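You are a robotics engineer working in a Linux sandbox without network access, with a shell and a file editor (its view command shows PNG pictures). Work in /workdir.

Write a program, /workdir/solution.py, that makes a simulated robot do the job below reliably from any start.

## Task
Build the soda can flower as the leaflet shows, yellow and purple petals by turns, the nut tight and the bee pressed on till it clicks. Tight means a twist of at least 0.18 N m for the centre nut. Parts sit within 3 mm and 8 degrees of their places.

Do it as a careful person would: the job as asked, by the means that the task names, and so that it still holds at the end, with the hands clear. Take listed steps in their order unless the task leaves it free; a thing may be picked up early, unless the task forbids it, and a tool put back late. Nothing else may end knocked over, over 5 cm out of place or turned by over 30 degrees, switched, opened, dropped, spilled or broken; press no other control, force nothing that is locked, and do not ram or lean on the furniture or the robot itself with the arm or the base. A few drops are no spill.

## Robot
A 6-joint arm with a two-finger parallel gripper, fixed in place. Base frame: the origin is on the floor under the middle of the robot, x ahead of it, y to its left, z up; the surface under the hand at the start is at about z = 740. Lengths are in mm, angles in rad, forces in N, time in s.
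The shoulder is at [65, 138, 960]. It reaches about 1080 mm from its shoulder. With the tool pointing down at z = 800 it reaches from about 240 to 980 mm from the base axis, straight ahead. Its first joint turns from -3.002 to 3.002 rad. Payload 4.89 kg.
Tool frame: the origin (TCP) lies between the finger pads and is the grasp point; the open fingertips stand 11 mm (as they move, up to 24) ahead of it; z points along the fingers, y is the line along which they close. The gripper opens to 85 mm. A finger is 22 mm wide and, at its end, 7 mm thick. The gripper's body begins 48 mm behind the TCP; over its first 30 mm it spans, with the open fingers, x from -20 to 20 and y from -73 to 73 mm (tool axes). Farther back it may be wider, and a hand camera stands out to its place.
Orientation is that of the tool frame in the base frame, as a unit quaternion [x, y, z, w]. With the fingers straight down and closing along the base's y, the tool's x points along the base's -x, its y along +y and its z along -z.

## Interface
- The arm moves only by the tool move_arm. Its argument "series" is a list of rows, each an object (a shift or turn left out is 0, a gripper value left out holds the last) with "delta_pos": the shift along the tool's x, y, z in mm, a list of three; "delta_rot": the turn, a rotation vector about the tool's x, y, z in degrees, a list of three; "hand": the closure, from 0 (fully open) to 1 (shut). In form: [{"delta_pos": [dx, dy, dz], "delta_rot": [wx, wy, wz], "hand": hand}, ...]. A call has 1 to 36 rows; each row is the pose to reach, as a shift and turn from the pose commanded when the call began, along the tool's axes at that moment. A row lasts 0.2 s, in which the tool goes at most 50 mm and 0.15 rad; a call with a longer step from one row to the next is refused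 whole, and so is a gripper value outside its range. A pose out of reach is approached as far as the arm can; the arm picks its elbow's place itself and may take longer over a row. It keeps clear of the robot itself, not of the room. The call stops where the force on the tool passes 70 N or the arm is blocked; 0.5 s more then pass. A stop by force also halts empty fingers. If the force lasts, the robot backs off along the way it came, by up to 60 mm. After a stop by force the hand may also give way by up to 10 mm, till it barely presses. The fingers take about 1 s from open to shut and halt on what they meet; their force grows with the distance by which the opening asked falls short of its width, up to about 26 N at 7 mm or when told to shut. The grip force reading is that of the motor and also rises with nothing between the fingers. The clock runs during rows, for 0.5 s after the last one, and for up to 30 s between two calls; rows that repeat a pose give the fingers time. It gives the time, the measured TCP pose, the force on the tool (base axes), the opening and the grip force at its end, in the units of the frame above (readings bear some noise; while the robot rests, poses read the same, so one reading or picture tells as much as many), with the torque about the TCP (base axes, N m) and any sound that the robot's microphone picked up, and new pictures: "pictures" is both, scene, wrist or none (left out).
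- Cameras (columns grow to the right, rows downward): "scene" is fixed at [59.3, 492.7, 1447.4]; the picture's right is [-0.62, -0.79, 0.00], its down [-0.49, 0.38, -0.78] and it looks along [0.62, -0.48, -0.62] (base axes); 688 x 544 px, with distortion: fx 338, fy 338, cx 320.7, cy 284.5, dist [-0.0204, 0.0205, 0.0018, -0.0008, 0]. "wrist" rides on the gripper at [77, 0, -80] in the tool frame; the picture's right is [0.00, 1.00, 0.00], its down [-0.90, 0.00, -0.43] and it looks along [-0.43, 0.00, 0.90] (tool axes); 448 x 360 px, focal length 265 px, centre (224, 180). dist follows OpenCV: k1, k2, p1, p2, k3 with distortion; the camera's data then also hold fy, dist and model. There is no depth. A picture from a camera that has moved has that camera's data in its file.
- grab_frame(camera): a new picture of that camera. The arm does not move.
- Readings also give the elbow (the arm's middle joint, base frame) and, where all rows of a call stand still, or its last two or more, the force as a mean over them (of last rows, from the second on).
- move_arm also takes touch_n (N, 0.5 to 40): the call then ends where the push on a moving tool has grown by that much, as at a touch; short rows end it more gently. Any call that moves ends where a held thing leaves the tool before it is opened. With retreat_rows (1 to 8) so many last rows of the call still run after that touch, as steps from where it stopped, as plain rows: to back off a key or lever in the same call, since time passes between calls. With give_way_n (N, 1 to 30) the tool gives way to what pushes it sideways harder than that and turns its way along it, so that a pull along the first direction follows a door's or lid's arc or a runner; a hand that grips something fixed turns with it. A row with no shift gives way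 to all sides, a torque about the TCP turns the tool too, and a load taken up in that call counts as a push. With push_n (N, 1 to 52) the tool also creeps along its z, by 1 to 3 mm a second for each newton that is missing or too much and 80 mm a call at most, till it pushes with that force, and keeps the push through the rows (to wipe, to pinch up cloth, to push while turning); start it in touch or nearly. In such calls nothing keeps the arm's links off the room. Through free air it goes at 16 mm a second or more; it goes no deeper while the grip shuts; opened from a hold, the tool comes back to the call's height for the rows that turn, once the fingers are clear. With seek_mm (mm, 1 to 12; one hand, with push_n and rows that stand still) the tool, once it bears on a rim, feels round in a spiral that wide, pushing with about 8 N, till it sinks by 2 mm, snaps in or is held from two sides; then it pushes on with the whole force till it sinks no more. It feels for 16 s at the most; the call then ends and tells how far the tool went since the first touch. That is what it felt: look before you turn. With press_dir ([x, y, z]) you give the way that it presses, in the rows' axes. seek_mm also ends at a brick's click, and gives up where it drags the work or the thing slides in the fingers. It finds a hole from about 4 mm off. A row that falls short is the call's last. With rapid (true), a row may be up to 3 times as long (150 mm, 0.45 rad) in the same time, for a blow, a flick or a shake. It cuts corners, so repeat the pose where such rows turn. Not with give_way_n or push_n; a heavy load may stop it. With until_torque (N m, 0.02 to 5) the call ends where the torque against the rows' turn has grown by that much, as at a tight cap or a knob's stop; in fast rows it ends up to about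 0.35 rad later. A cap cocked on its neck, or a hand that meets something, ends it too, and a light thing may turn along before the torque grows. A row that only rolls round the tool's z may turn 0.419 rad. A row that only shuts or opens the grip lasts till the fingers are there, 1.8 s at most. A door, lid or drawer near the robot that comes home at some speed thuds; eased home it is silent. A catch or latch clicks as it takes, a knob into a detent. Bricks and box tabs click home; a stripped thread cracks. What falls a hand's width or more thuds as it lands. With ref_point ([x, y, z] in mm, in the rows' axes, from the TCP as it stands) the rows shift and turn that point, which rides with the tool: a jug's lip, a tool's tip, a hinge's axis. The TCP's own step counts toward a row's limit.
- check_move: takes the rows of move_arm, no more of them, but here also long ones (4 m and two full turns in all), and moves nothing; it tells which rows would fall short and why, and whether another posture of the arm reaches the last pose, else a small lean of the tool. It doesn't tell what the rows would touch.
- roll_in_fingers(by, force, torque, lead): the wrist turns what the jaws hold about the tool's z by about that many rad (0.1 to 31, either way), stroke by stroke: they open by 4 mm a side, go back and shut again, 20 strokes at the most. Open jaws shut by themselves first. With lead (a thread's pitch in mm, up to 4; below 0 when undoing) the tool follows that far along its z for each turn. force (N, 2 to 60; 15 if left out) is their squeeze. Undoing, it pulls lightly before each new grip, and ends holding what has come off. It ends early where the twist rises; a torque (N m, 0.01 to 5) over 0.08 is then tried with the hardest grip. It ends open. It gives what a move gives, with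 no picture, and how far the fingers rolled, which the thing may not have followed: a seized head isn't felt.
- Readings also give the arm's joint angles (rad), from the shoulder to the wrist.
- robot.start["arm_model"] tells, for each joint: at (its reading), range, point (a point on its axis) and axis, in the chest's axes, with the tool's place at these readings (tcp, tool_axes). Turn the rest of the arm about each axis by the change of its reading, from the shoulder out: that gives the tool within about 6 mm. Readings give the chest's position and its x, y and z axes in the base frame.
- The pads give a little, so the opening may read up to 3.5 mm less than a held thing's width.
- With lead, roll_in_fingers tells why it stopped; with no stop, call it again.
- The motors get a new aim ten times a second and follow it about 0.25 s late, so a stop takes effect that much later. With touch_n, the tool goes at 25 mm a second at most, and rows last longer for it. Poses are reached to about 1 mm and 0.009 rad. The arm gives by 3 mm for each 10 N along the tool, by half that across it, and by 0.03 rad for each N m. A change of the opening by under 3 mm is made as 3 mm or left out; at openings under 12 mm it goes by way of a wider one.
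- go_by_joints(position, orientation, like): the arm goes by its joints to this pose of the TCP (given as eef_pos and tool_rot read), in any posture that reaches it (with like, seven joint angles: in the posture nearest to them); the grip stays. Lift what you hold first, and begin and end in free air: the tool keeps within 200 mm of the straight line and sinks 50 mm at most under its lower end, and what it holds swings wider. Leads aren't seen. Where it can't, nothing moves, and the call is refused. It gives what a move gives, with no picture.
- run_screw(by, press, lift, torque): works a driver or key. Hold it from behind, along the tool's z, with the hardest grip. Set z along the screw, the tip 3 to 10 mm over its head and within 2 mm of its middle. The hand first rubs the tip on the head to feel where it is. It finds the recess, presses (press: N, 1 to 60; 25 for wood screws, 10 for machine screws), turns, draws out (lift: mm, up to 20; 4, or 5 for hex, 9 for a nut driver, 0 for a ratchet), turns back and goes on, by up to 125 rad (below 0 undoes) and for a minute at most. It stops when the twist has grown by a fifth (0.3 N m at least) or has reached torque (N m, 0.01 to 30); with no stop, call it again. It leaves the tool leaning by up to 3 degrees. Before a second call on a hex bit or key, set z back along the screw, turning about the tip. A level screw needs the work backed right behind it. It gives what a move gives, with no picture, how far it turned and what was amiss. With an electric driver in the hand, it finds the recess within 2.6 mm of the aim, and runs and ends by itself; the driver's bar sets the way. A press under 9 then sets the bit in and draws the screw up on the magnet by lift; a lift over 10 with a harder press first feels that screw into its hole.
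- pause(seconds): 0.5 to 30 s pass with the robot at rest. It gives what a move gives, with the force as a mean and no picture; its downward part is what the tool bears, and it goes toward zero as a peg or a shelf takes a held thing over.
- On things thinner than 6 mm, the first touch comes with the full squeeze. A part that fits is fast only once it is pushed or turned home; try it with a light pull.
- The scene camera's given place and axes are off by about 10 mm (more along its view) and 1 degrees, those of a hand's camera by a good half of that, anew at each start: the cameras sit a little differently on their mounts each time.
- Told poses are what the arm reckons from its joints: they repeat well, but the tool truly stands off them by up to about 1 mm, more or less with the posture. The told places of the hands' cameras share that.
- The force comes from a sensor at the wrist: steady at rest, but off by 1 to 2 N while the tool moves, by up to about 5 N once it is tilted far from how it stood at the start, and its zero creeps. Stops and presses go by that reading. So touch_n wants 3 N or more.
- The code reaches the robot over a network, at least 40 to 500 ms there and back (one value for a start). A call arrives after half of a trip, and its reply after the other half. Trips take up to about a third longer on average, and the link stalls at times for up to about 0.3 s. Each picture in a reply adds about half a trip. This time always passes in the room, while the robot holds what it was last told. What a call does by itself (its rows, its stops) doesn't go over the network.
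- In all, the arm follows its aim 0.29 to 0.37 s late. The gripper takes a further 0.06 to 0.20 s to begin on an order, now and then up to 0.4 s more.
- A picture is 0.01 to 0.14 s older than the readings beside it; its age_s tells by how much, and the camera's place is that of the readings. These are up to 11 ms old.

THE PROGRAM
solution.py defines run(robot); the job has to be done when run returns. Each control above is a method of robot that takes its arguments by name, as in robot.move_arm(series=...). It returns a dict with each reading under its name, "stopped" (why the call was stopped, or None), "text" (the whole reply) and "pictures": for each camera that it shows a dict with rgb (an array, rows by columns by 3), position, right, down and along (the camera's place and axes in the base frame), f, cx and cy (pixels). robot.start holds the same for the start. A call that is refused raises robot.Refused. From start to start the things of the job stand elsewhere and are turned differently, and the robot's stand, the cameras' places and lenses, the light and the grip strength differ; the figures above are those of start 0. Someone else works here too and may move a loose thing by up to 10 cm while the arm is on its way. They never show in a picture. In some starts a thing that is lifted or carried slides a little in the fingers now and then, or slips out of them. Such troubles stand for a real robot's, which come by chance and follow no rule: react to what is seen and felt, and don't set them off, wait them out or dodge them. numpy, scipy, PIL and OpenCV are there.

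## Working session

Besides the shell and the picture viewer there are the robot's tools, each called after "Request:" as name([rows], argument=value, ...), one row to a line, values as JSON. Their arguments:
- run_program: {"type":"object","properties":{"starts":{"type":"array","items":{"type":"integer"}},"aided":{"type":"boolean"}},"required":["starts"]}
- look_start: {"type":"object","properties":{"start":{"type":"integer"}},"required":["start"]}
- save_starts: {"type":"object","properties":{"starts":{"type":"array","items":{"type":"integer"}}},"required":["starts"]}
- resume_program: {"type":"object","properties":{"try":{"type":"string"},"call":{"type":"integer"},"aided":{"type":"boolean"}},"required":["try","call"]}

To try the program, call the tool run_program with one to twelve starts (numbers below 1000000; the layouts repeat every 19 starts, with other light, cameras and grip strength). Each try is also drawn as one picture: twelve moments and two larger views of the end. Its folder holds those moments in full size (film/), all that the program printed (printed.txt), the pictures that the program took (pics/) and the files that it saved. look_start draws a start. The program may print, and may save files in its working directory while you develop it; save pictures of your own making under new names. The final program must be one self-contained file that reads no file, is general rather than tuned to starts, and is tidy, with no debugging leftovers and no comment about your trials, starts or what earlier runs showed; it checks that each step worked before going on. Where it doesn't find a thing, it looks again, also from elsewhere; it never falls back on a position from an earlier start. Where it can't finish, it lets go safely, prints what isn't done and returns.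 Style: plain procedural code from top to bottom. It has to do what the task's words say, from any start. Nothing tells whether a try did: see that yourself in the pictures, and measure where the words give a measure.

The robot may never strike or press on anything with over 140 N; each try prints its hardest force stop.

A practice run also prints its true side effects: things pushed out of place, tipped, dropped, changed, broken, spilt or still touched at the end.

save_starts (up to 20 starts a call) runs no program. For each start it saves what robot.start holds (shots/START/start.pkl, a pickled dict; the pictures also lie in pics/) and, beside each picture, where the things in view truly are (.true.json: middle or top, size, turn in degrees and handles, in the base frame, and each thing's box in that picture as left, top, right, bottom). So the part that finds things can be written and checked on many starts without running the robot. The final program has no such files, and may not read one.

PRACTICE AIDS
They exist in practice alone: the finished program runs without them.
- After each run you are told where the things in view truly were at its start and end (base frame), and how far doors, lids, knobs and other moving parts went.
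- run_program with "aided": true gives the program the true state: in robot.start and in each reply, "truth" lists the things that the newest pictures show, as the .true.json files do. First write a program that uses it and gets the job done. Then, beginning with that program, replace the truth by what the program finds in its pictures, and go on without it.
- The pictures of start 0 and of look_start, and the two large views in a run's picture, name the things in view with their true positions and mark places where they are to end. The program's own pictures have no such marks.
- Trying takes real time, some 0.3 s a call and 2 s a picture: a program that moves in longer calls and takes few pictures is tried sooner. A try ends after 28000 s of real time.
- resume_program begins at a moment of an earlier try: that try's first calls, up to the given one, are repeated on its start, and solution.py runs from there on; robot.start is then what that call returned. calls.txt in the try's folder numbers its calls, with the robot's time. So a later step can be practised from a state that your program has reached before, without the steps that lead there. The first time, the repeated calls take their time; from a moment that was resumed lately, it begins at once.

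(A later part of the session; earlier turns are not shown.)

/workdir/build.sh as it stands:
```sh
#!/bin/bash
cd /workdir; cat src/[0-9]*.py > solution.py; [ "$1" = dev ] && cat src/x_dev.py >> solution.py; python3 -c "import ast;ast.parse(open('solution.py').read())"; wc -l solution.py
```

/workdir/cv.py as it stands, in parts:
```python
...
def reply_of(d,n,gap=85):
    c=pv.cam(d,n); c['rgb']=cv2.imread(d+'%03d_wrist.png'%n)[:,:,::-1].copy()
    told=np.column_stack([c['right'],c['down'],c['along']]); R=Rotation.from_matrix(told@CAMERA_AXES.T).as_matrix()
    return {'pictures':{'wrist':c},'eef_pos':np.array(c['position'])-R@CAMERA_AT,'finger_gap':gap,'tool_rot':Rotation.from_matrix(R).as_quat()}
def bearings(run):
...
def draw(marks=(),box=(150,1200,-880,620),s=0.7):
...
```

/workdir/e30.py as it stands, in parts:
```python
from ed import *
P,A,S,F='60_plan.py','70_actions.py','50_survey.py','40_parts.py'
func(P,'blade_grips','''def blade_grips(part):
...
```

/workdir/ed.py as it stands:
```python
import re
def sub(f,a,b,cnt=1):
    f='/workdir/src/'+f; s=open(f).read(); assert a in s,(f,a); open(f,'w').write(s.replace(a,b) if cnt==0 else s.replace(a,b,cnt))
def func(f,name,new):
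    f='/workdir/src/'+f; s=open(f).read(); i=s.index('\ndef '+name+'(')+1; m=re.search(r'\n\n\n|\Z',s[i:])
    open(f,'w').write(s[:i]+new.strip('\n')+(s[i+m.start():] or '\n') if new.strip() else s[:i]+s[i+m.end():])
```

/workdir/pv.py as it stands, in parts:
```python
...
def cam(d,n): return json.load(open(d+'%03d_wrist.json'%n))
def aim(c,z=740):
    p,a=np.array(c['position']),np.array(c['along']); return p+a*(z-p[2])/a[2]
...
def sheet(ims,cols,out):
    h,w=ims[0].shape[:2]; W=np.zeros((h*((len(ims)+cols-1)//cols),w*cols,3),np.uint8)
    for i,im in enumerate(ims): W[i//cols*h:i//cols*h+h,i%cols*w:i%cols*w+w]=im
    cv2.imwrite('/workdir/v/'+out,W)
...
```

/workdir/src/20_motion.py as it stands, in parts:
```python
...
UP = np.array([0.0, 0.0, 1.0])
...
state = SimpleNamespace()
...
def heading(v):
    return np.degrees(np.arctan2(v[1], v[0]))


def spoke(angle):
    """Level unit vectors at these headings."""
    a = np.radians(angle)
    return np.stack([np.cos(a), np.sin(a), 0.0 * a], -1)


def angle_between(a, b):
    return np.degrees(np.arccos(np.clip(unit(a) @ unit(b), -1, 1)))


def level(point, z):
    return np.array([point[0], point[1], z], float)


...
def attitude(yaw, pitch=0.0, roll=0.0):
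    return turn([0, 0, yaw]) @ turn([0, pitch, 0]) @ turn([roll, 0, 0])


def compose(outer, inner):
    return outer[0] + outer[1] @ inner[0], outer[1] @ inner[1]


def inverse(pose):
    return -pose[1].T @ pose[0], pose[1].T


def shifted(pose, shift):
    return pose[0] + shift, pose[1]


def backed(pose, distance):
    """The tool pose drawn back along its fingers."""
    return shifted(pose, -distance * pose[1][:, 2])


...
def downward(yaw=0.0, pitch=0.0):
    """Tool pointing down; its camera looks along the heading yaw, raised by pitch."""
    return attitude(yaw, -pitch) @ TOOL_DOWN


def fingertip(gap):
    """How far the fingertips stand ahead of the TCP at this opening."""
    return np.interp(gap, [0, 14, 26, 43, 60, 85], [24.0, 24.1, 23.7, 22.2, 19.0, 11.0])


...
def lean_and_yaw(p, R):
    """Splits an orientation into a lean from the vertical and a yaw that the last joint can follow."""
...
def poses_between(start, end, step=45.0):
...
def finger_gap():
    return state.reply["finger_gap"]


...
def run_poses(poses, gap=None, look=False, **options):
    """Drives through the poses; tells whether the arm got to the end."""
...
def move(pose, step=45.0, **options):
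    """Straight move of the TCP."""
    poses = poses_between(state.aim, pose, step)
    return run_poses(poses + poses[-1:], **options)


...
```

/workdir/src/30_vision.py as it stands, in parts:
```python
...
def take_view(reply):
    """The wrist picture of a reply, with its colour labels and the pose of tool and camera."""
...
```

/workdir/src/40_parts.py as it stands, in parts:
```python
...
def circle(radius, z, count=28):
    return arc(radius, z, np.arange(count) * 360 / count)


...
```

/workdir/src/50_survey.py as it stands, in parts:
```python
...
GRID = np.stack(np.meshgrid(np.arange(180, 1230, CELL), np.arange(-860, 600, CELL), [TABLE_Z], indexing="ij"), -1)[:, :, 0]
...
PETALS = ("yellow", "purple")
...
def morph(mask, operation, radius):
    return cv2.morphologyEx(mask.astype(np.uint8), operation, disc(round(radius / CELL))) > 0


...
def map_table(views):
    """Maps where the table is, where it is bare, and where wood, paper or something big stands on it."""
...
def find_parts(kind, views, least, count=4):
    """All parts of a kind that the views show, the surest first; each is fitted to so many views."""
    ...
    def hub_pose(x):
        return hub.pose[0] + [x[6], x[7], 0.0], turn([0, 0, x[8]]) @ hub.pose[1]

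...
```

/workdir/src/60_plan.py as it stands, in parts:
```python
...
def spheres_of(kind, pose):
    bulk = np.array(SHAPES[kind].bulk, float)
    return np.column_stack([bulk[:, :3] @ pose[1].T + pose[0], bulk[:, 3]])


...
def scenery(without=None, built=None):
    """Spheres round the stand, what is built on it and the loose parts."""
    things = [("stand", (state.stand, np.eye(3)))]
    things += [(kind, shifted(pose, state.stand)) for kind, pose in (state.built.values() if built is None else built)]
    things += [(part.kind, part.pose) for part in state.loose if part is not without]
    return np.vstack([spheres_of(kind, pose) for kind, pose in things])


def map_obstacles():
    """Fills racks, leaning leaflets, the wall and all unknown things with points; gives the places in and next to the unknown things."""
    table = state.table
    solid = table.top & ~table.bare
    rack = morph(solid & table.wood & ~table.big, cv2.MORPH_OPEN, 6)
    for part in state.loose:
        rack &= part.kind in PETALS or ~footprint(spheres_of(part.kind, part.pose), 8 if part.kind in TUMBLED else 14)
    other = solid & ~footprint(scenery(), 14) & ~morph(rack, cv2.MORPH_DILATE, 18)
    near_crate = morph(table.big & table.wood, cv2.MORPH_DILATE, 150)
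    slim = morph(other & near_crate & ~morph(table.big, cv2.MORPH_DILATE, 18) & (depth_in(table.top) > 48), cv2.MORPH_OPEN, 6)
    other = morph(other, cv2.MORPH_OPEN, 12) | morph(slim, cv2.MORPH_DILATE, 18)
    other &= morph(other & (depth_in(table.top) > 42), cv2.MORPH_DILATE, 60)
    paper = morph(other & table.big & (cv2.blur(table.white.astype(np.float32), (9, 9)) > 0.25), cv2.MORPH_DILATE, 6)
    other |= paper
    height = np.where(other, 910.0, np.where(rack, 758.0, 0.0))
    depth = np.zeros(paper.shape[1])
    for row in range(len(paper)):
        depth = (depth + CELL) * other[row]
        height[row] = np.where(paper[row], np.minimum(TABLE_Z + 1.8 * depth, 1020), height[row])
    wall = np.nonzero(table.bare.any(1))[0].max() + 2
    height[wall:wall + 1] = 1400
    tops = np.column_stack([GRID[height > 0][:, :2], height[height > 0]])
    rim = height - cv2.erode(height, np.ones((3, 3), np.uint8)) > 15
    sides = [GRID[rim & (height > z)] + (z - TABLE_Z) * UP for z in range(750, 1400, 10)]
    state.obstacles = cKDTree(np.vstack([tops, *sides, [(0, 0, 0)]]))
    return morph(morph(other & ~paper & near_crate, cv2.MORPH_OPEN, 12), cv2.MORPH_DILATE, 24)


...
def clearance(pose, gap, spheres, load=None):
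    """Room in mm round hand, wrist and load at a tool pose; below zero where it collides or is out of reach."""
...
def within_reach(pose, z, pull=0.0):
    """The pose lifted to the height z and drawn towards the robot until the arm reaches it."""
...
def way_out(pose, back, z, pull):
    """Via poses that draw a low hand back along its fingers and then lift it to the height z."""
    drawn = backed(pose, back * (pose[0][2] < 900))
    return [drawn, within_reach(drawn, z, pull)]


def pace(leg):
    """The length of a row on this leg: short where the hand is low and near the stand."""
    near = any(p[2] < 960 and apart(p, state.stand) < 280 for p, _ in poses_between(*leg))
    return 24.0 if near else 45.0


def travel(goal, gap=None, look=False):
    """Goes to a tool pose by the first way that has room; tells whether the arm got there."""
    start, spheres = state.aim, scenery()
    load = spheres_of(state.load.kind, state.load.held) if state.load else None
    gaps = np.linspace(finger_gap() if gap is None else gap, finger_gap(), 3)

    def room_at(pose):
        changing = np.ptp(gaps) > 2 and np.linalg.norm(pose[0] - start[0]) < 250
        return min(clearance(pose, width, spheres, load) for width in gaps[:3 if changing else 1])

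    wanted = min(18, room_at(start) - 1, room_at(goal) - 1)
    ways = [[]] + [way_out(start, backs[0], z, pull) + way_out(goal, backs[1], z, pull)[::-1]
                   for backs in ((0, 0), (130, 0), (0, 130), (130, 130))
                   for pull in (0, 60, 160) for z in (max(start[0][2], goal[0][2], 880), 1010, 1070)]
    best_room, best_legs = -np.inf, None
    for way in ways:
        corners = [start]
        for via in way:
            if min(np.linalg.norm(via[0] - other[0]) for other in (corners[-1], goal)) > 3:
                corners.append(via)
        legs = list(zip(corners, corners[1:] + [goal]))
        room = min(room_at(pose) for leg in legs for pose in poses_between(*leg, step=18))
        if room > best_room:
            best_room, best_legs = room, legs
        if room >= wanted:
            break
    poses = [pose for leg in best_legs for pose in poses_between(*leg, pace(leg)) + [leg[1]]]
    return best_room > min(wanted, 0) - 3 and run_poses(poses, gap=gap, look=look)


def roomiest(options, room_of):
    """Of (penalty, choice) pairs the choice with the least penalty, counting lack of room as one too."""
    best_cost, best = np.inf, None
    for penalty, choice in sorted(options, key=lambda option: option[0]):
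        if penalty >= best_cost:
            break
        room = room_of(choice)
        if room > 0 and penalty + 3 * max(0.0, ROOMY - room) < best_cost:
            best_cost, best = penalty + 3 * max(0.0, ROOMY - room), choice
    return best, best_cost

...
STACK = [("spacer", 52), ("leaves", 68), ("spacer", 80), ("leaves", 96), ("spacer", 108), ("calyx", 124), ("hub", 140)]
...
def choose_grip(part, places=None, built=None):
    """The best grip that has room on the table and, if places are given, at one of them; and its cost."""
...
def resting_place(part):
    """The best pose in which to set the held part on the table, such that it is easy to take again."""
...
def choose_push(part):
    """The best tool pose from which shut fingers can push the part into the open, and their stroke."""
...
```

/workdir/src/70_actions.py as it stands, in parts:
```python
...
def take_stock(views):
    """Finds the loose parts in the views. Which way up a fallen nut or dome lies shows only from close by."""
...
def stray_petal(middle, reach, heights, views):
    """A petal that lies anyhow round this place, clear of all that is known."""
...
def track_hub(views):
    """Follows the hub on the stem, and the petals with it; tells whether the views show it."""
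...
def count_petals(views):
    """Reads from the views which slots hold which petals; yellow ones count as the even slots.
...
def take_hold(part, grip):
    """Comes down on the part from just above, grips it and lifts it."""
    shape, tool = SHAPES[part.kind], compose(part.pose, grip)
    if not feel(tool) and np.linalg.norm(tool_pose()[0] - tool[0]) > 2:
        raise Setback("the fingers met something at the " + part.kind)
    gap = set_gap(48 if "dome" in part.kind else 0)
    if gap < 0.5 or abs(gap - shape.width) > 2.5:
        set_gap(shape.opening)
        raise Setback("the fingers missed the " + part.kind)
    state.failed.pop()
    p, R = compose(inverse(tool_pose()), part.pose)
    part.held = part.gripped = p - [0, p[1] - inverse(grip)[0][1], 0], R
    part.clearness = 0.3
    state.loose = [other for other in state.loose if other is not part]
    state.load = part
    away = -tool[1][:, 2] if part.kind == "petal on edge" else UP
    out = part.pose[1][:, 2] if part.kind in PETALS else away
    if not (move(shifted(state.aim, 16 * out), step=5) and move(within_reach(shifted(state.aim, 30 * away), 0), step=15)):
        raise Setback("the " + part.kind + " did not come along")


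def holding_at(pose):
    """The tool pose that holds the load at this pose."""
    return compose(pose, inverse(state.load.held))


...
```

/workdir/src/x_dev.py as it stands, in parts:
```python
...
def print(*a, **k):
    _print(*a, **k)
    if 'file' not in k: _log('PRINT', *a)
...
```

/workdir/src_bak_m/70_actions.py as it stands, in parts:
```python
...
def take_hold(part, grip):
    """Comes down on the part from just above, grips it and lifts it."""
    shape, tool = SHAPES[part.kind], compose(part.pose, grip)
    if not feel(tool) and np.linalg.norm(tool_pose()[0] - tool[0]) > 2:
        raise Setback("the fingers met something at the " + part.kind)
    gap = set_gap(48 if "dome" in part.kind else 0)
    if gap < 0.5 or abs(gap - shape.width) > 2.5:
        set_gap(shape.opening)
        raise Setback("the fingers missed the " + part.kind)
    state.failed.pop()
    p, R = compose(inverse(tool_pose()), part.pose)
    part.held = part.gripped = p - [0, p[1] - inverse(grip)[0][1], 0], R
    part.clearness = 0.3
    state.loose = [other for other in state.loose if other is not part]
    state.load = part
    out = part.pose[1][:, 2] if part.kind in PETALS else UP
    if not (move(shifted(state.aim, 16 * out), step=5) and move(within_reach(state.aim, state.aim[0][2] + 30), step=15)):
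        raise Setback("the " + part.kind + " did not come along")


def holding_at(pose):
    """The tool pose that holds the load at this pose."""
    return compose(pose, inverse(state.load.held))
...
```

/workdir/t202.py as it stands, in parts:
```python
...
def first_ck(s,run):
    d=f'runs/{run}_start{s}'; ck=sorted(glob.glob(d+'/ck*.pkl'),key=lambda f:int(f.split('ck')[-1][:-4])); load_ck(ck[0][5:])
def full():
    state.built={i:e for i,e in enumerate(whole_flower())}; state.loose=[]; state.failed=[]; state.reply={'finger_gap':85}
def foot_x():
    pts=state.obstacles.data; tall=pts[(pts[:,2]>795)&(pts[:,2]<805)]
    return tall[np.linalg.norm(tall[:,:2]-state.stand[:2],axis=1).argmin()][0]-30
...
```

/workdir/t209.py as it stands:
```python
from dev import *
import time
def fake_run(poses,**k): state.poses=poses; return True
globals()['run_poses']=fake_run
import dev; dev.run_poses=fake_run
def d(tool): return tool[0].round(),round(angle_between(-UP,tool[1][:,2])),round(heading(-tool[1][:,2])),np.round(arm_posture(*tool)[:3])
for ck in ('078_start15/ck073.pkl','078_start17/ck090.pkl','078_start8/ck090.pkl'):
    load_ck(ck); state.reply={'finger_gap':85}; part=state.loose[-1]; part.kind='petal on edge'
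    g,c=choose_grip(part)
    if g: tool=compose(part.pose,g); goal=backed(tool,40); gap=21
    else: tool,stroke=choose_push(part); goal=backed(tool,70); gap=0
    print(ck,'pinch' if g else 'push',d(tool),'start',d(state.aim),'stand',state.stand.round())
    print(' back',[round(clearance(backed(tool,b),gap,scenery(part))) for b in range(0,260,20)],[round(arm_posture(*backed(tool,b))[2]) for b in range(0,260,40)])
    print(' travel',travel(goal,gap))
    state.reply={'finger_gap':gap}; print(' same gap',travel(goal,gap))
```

```bash
cd /workdir; cat > e31.py <<'E'
from ed import *
P,A='60_plan.py','70_actions.py'
sub(P,'''def pace(leg):''','''def side_exits(pose):
    """Sets of via poses by which a low hand slides out to some side, stands upright and rises."""
    upright = downward(lean_and_yaw(*pose)[1])
    slides = [distance * spoke(side) for distance in (50, 100) for side in range(0, 360, 20)] if pose[0][2] < 900 else []
    return [[shifted(pose, slide), (pose[0] + share * slide + 20 * UP, upright), within_reach((pose[0] + share * slide, upright), 1060)]
            for slide in slides for share in (1.5, 2.2)] + [[within_reach((pose[0], upright), 1060)]]


def pace(leg):''')
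func(P,'travel','''def travel(goal, gap=None, look=False):
    """Goes to a tool pose by the first way that has room; tells whether the arm got there.

    Fingers that are to close do so before it sets off; they open on the way.
    """
    start, spheres = state.aim, scenery()
    load = spheres_of(state.load.kind, state.load.held) if state.load else None
    gaps = np.linspace(finger_gap() if gap is None else gap, finger_gap(), 3)

    def room_at(pose):
        opening = gaps[0] > gaps[2] + 2 and np.linalg.norm(pose[0] - start[0]) < 250
        return min(clearance(pose, width, spheres, load) for width in gaps[:3 if opening else 1])

    def room_along(corners):
        return min(room_at(pose) for leg in zip(corners, corners[1:]) for pose in poses_between(*leg, step=18))

    def ways():
        yield []
        for backs in ((0, 0), (130, 0), (0, 130), (130, 130)):
            for pull in (0, 60, 160):
                for z in (max(start[0][2], goal[0][2], 880), 1010, 1070):
                    yield way_out(start, backs[0], z, pull) + way_out(goal, backs[1], z, pull)[::-1]
        outward, inward = (max(side_exits(end), key=lambda way: min(wanted, room_along([end, *way]))) for end in (start, goal))
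        yield outward + inward[::-1]

    wanted = min(18, room_at(start) - 1, room_at(goal) - 1)
    best_room, best_corners = -np.inf, None
    for way in ways():
        corners = [start]
        for via in way:
            if min(np.linalg.norm(via[0] - other[0]) for other in (corners[-1], goal)) > 3:
                corners.append(via)
        room = room_along(corners + [goal])
        if room > best_room:
            best_room, best_corners = room, corners + [goal]
        if room >= wanted:
            break
    poses = [pose for leg in zip(best_corners, best_corners[1:]) for pose in poses_between(*leg, pace(leg)) + [leg[1]]]
    return best_room > min(wanted, 0) - 3 and run_poses([start] * int(gaps[0] < gaps[2] - 2) + poses, gap=gap, look=look)
''')
sub(A,'''    away = -tool[1][:, 2] if part.kind == "petal on edge" else UP
    out = part.pose[1][:, 2] if part.kind in PETALS else away
    if not (move(shifted(state.aim, 16 * out), step=5) and move(within_reach(shifted(state.aim, 30 * away), 0), step=15)):
''','''    out = part.pose[1][:, 2] if part.kind in PETALS else UP
    if part.kind == "petal on edge":
        lifted = move(backed(state.aim, 40), step=6)
    else:
        lifted = move(shifted(state.aim, 16 * out), step=5) and move(within_reach(state.aim, state.aim[0][2] + 30), step=15)
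    if not lifted:
''')
sub(A,'if gap < 0.5 or','if gap < 0.35 or')
E
python3 e31.py; awk 'length>138{print FILENAME": "FNR}' src/[0-9]*.py; python3 t209.py | grep -v back
cat > t210.py <<'E'
from t202 import *
import time,dev
def fake_run(poses,**k): state.poses=poses; return True
dev.run_poses=fake_run
def side_pose(knob,yaw,roll):
    R=attitude(yaw,-13.6,roll); return np.array([knob[0],knob[1],746.3]),R
L={1:(96,'069'),4:(99,'069'),15:(91,'069'),12:(88,'069'),10:(86,'068'),8:(84,'068'),5:(81,'068'),17:(93,'069')}
for lay in map(int,sys.argv[1:]):
    first_ck(*L[lay]); full(); fx=foot_x(); st=state.stand.copy(); print('layout',lay,'lane',round(fx-st[0]))
    high=(level(st-[80,0,0],1040),downward(0))
    for dy in (-60,-25,10,45):
        row=[]; t=time.time()
        for yaw in (180,140,220,265):
          for roll in (90,-90):
            pose=side_pose((fx-(4 if yaw==180 else 14),st[1]+dy),yaw,roll); part=SimpleNamespace(kind='petal on edge',pose=pose,stray=False)
            body=spheres_of(part.kind,pose)
            if (np.linalg.norm(body[:,:2]-st[:2],axis=1)<58).any(): row.append('  . '); continue
            state.loose=[part]; state.load=None; state.aim=high; state.reply={'finger_gap':85}
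            g,c=choose_grip(part)
            if g:
                tool=compose(pose,g); a=travel(backed(tool,40),21)
                state.loose=[]; state.load=part; part.held=inverse(g); state.aim=backed(tool,40); state.reply={'finger_gap':1.2}
                rest=resting_place(part); b=rest is not None and travel(holding_at(shifted(rest,40*UP)))
                row.append('B%d%d%d'%(a,rest is not None,b)); continue
            p=choose_push(part)
            if not p: row.append('XXXX'); continue
            a=travel(backed(p[0],70),0); state.loose=[]; state.aim=backed(shifted(p[0],p[1]),30); state.reply={'finger_gap':0}
            row.append('P%d%d '%(a,travel(high,85)))
        print('%4d'%dy,*row,'%.1fs'%(time.time()-t),flush=True)
E
(timeout 280 python3 t210.py 1 15 12 8 > o1.txt &) ; timeout 280 python3 t210.py 17 4 10 5 > o2.txt; sleep 2; cat o1.txt o2.txt
```

```text
078_start15/ck073.pkl push (array([ 793., -180.,  768.]), 42, -75, array([ -33., -146.,   60.])) start (array([ 862., -126., 1060.]), 0, -80, array([-18., -38.,  32.])) stand [769. -92. 740.]
 travel True
 same gap True
078_start17/ck090.pkl push (array([ 878., -155.,  769.]), 28, -75, array([-26., -45.,  27.])) start (array([ 876., -126., 1060.]), 0, -160, array([-18., -58.,  19.])) stand [ 761. -118.  740.]
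 travel True
 same gap True
078_start8/ck090.pkl pinch (array([ 705., -234.,  783.]), 43, -44, array([-34., -43.,  55.])) start (array([ 733., -217., 1060.]), 0, -70, array([-29., 111., 126.])) stand [ 656. -150.  740.]
 travel True
 same gap True
layout 1 lane 138
 -60 B111 B111 B111 B111 B110 B111 B111 B111 21.5s
 -25 B111 B111 P11  B111 B111 B111 B111 B111 20.5s
  10 B111 B111 B111 P11  P11  B111 B111 B111 39.3s
  45 B111 B111 B111 B111 P11  B111 B111 P11  47.1s
layout 15 lane 114
 -60 P11  B111 B111   .  B111 B111 B111 B111 27.0s
 -25   .  B111 P11    .  P11  B111 B111 B111 29.9s
  10   .    .  B111   .    .  B111 B111 B111 16.4s
  45 B111   .  B111 XXXX   .  XXXX P11  P11  41.8s
layout 12 lane 76
 -60   .  B111   .    .  B111 B111 B111 B111 8.4s
 -25   .    .    .    .    .  B111 B111 B111 7.6s
  10   .    .  XXXX   .    .    .    .    .  9.0s
layout 17 lane 133
 -60 P11  B111 B111 B111 B111 B111 B111 B111 23.5s
 -25 P11  B111 P11  B111 P11  B111 B111 B111 39.0s
  10 B111 B111 B111 P11  P11  B111 B111 B111 44.4s
  45 B111 P11  B111 P11  P11  P11  B111 P11  57.2s
layout 4 lane 93
 -60   .  B111   .    .  B111 B111 B111 B111 5.8s
 -25   .    .    .    .    .  B111 B111 B111 5.1s
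  10   .    .  XXXX   .    .  XXXX B111 P11  37.4s
  45 B111   .  B111 XXXX   .    .  XXXX XXXX 40.7s
layout 10 lane 82
 -60   .  B111   .    .  B111 B111 B111 B111 8.6s
 -25   .    .    .    .    .  B111 B111 B111 4.1s
  10   .    .  XXXX   .    .    .    .  B111 3.7s
```

```bash
cd /workdir; cat > t211.py <<'E'
from cv import *
import dev
dev.run_poses=lambda poses,**k: True
d,N,views=bearings('077/116')
close=[n for n in N if n>1200 and abs(np.linalg.norm(pv.aim(pv.cam(d,n),894)-pv.cam(d,n)['position'])-190)<25][-6:]
V=[take_view(reply_of(d,n)) for n in close]; print(close)
state.stand=level(np.mean([pv.aim(pv.cam(d,n),894) for n in close],0),740); state.loose=[p for p in state.loose if p.kind=='bee']
state.built={('hub' if k=='hub' else k+str(z)):(k,(z*UP,attitude(state.axis))) for k,z in STACK}
state.built['hub']=('hub',(140*UP,attitude(state.axis))); state.built['dome']=('dome',(153.5*UP,np.eye(3))); state.built['nut']=('nut',(167.5*UP,np.eye(3)))
print(track_hub(V),state.stand); count_petals(V); print([state.built[i][0][0] if i in state.built else '.' for i in range(10)])
petal=stray_petal(hub_pose()[0],64,range(20,43,2),V); print(petal.kind,petal.pose[0].round(1),Rotation.from_matrix(petal.pose[1]).as_euler('ZYX',degrees=True).round(),petal.score)
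state.reply={'finger_gap':85}; state.aim=(level(state.stand,1000),downward(0))
print('knob',choose_grip(petal)[1]); petal.kind='petal on edge'; g,c=choose_grip(petal); tool=compose(petal.pose,g)
print('pinch',c,tool[0].round(),round(angle_between(-UP,tool[1][:,2])),round(heading(-tool[1][:,2])),(g[0]+fingertip(0)*g[1][:,2]).round(),g[1].round(2),'travel',travel(backed(tool,40),21))
state.load=petal; petal.held=inverse(g); state.aim=backed(tool,40); state.reply={'finger_gap':1.2}
rest=resting_place(petal); print('rest',rest and (rest[0].round(),Rotation.from_matrix(rest[1]).as_euler('ZYX',degrees=True).round()),rest and travel(holding_at(shifted(rest,40*UP))))
E
python3 t211.py &
cat > t212.py <<'E'
from cv import *
ims=[]
for s in (1,5,9,11,14,18,12,3):
    views=load(s); state.built={}; state.loose=[]; state.fallen=set(); state.load=None
    map_table(views); state.stand=level(find_parts('stand',views,0.3,1)[0].pose[0],740); take_stock(views); cl=map_obstacles()
    im=draw(s=0.27)
    for p in GRID[cl&~morph(cl,cv2.MORPH_ERODE,6)]: cv2.circle(im,(int((620-p[1])*0.27),int((1200-p[0])*0.27)),1,(0,0,0),-1)
    ims.append(im)
pv.sheet(ims,3,'a.png')
E
python3 t212.py; wait
```

```text
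[1252, 1253, 1254, 1256, 1257, 1258]
True [ 771.95453125 -178.14508165  740.        ]
['y', '.', 'y', 'p', 'y', 'p', '.', 'p', 'y', 'p']
yellow [ 788.  -142.1  899.2] [ 66. -43.   1.] 0.7573385518590998
knob inf
pinch 8.435855962539579 [808. -99. 967.] 47 66 [57.  0. 16.] [[ 0.  0. -1.]
 [ 1.  0.  0.]
 [ 0. -1.  0.]] travel True
rest (array([ 518., -369.,  747.]), array([ 60., -50., -90.])) TrueTraceback (most recent call last):
  File "/workdir/t212.py", line 4, in <module>
    views=load(s); state.built={}; state.loose=[]; state.fallen=set(); state.load=None
  File "/workdir/dev.py", line 8, in load
    R=[ld(f'/workdir/data/{s}/s{k}.pkl') for k in range(15)]
       ~~^^^^^^^^^^^^^^^^^^^^^^^^^^^^^^^
  File "/workdir/tl.py", line 2, in ld
    def ld(p): return pickle.load(open(p,'rb'))
                                  ~~~~^^^^^^^^
FileNotFoundError: [Errno 2] No such file or directory: '/workdir/data/1/s0.pkl'
```

View /workdir/v/a.png

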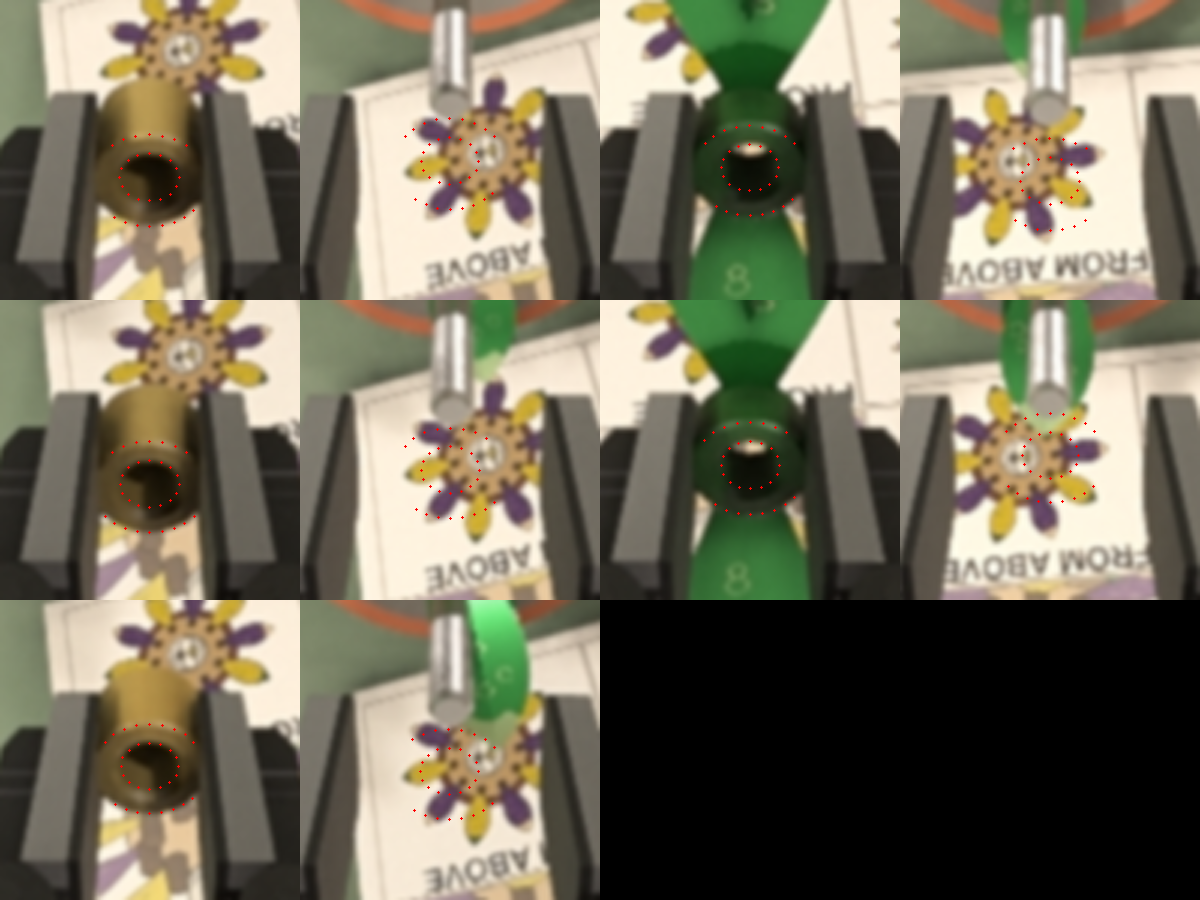

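```bash
cd /workdir; cat > t212.py <<'E'
from cv import *
ims=[]
for s in map(int,sys.argv[2:]):
    bearings(f'077/{s}'); cl=map_obstacles()
    im=draw(s=0.27)
    for p in GRID[cl&~morph(cl,cv2.MORPH_ERODE,6)]: cv2.circle(im,(int((620-p[1])*0.27),int((1200-p[0])*0.27)),1,(0,0,0),-1)
    cv2.putText(im,str(s),(3,270),0,.6,(0,0,0),2); ims.append(im)
pv.sheet(ims,3,sys.argv[1])
E
python3 t212.py a.png 112 113 114 115 116 117 & python3 t212.py b.png 118 119 120 121 122 123; wait; python3 -c "
import cv2,numpy as np
cv2.imwrite('v/a.png',np.vstack([cv2.imread('v/a.png'),cv2.imread('v/b.png')]))"
```

```text
(no output)
```

View /workdir/v/a.png

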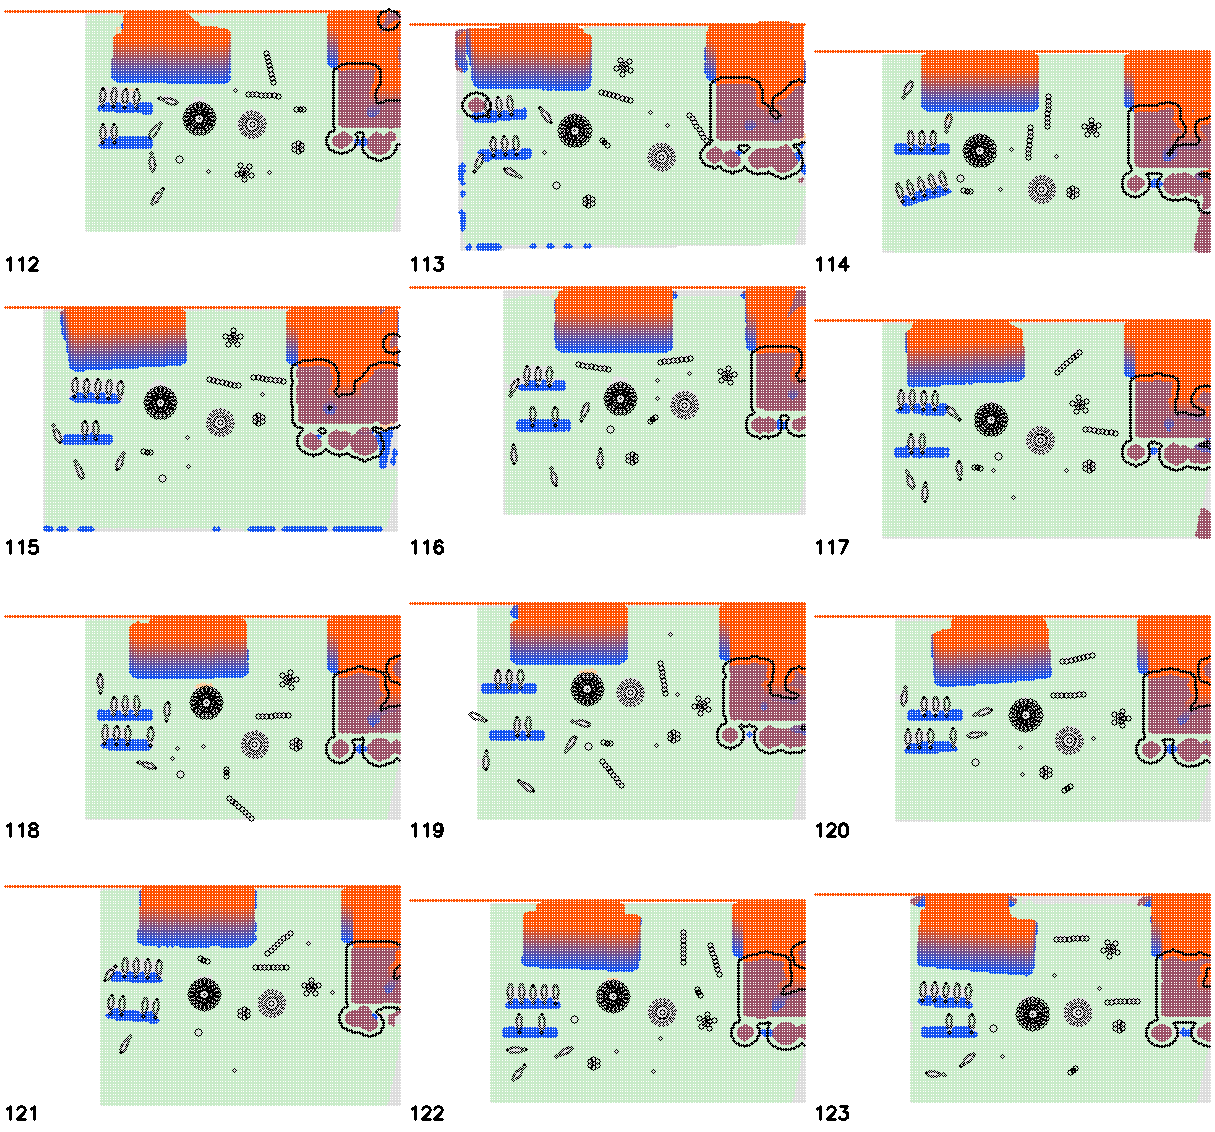

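```bash
cd /workdir; python3 - <<'E'
from ed import *
sub('60_plan.py','near_crate = morph(table.big & table.wood, cv2.MORPH_DILATE, 150)','near_crate = morph(morph(table.big & table.wood, cv2.MORPH_OPEN, 12), cv2.MORPH_DILATE, 150)')
E
python3 t212.py a.png 112 113 114 115 116 117 & python3 t212.py b.png 118 119 120 121 122 123; wait; python3 -c "
import cv2,numpy as np
cv2.imwrite('v/a.png',np.vstack([cv2.imread('v/a.png'),cv2.imread('v/b.png')]))"
```

```text
(no output)
```

View /workdir/v/a.png

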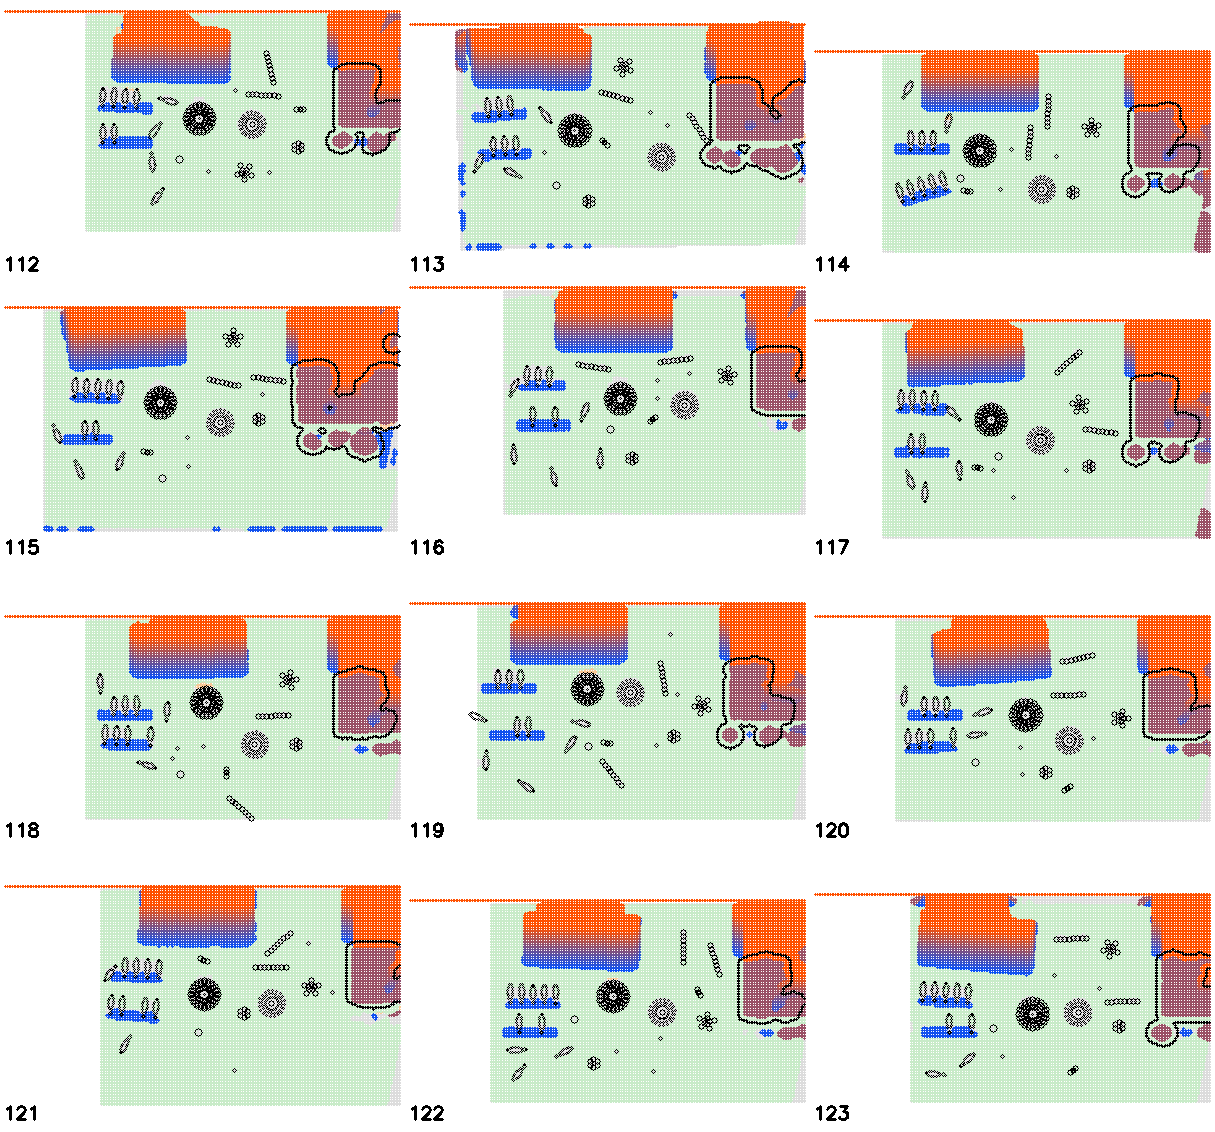

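```bash
cd /workdir; python3 - <<'E'
from ed import *
sub('60_plan.py','    near_crate = morph(morph(table.big & table.wood, cv2.MORPH_OPEN, 12), cv2.MORPH_DILATE, 150)',
'''    crate = table.big & table.wood
    near_crate = morph(crate & morph(morph(crate, cv2.MORPH_OPEN, 12), cv2.MORPH_DILATE, 300), cv2.MORPH_DILATE, 150)''')
E
python3 t212.py a.png 112 113 114 115 116 117 & python3 t212.py b.png 118 119 120 121 122 123; wait; python3 -c "
import cv2,numpy as np
cv2.imwrite('v/a.png',np.vstack([cv2.imread('v/a.png'),cv2.imread('v/b.png')]))"
```

```text
(no output)
```

View /workdir/v/a.png

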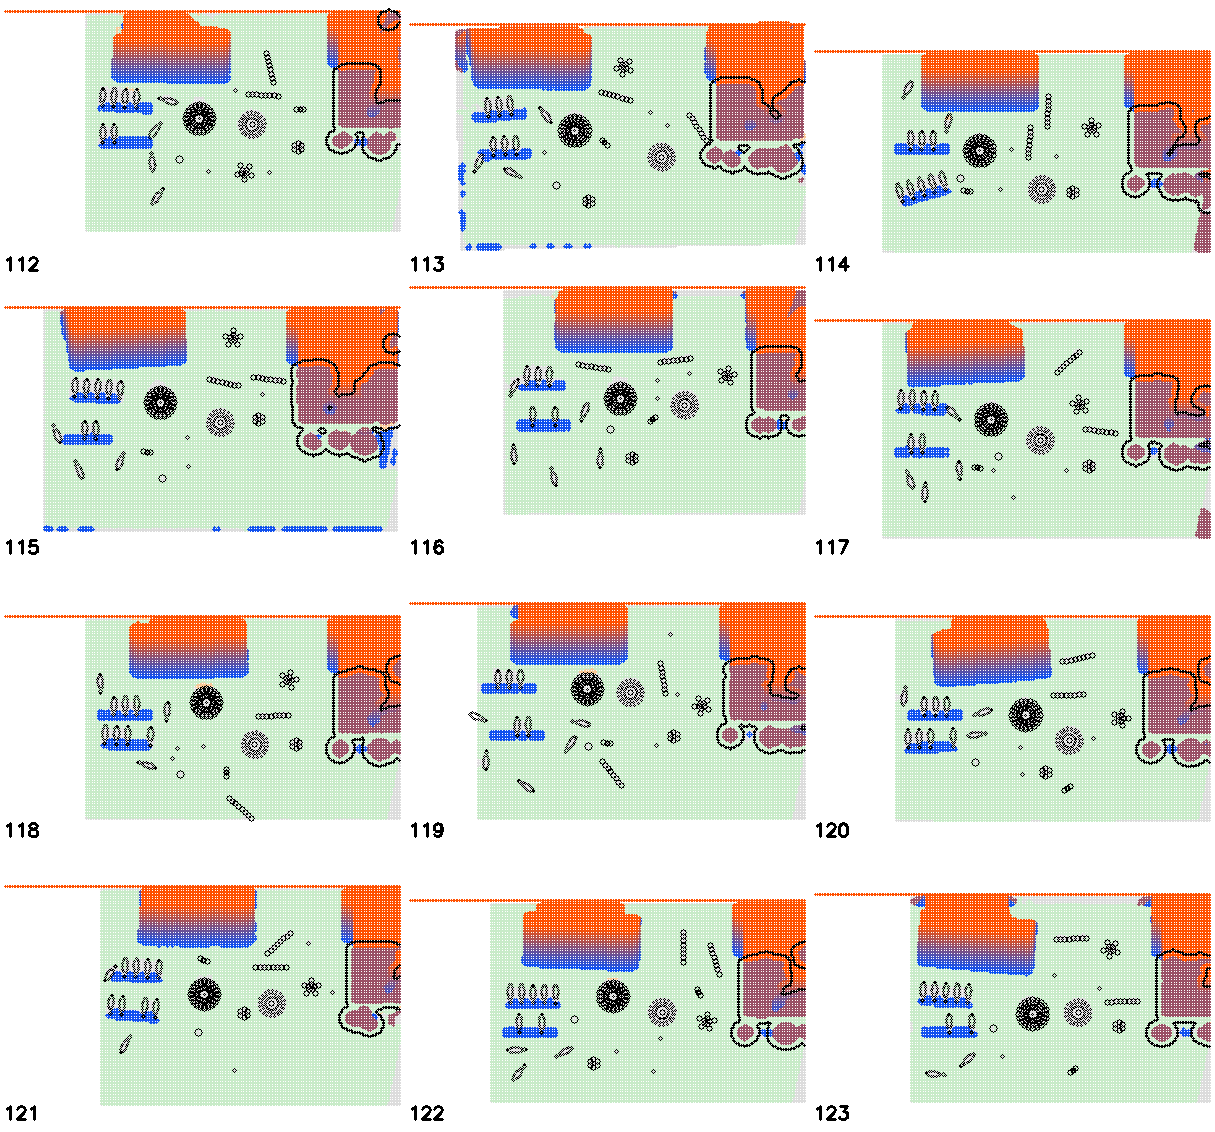

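```bash
cd /workdir && cp -r src src_bak_n && ./build.sh && wc -l solution.py && awk 'length > 138' solution.py | wc -l && python -m py_compile solution.py
```

```text
2197 solution.py
2197 solution.py
0
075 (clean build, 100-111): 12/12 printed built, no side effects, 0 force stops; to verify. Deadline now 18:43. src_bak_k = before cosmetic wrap
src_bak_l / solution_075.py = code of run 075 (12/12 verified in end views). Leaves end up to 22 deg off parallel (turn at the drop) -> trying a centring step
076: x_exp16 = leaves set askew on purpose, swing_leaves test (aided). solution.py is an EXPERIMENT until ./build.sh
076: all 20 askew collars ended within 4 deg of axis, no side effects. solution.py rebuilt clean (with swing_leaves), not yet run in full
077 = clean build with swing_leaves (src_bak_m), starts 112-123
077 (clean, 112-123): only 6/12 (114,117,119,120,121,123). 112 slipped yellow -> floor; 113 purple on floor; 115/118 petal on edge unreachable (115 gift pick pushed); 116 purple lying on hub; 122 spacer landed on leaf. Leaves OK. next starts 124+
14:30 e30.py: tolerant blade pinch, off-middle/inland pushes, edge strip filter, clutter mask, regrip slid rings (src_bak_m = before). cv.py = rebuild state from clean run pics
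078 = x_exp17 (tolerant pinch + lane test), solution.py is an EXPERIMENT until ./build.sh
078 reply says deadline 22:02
```

```bash
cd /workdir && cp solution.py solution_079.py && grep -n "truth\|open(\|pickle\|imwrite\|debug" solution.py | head
```

```text
(no output)
```

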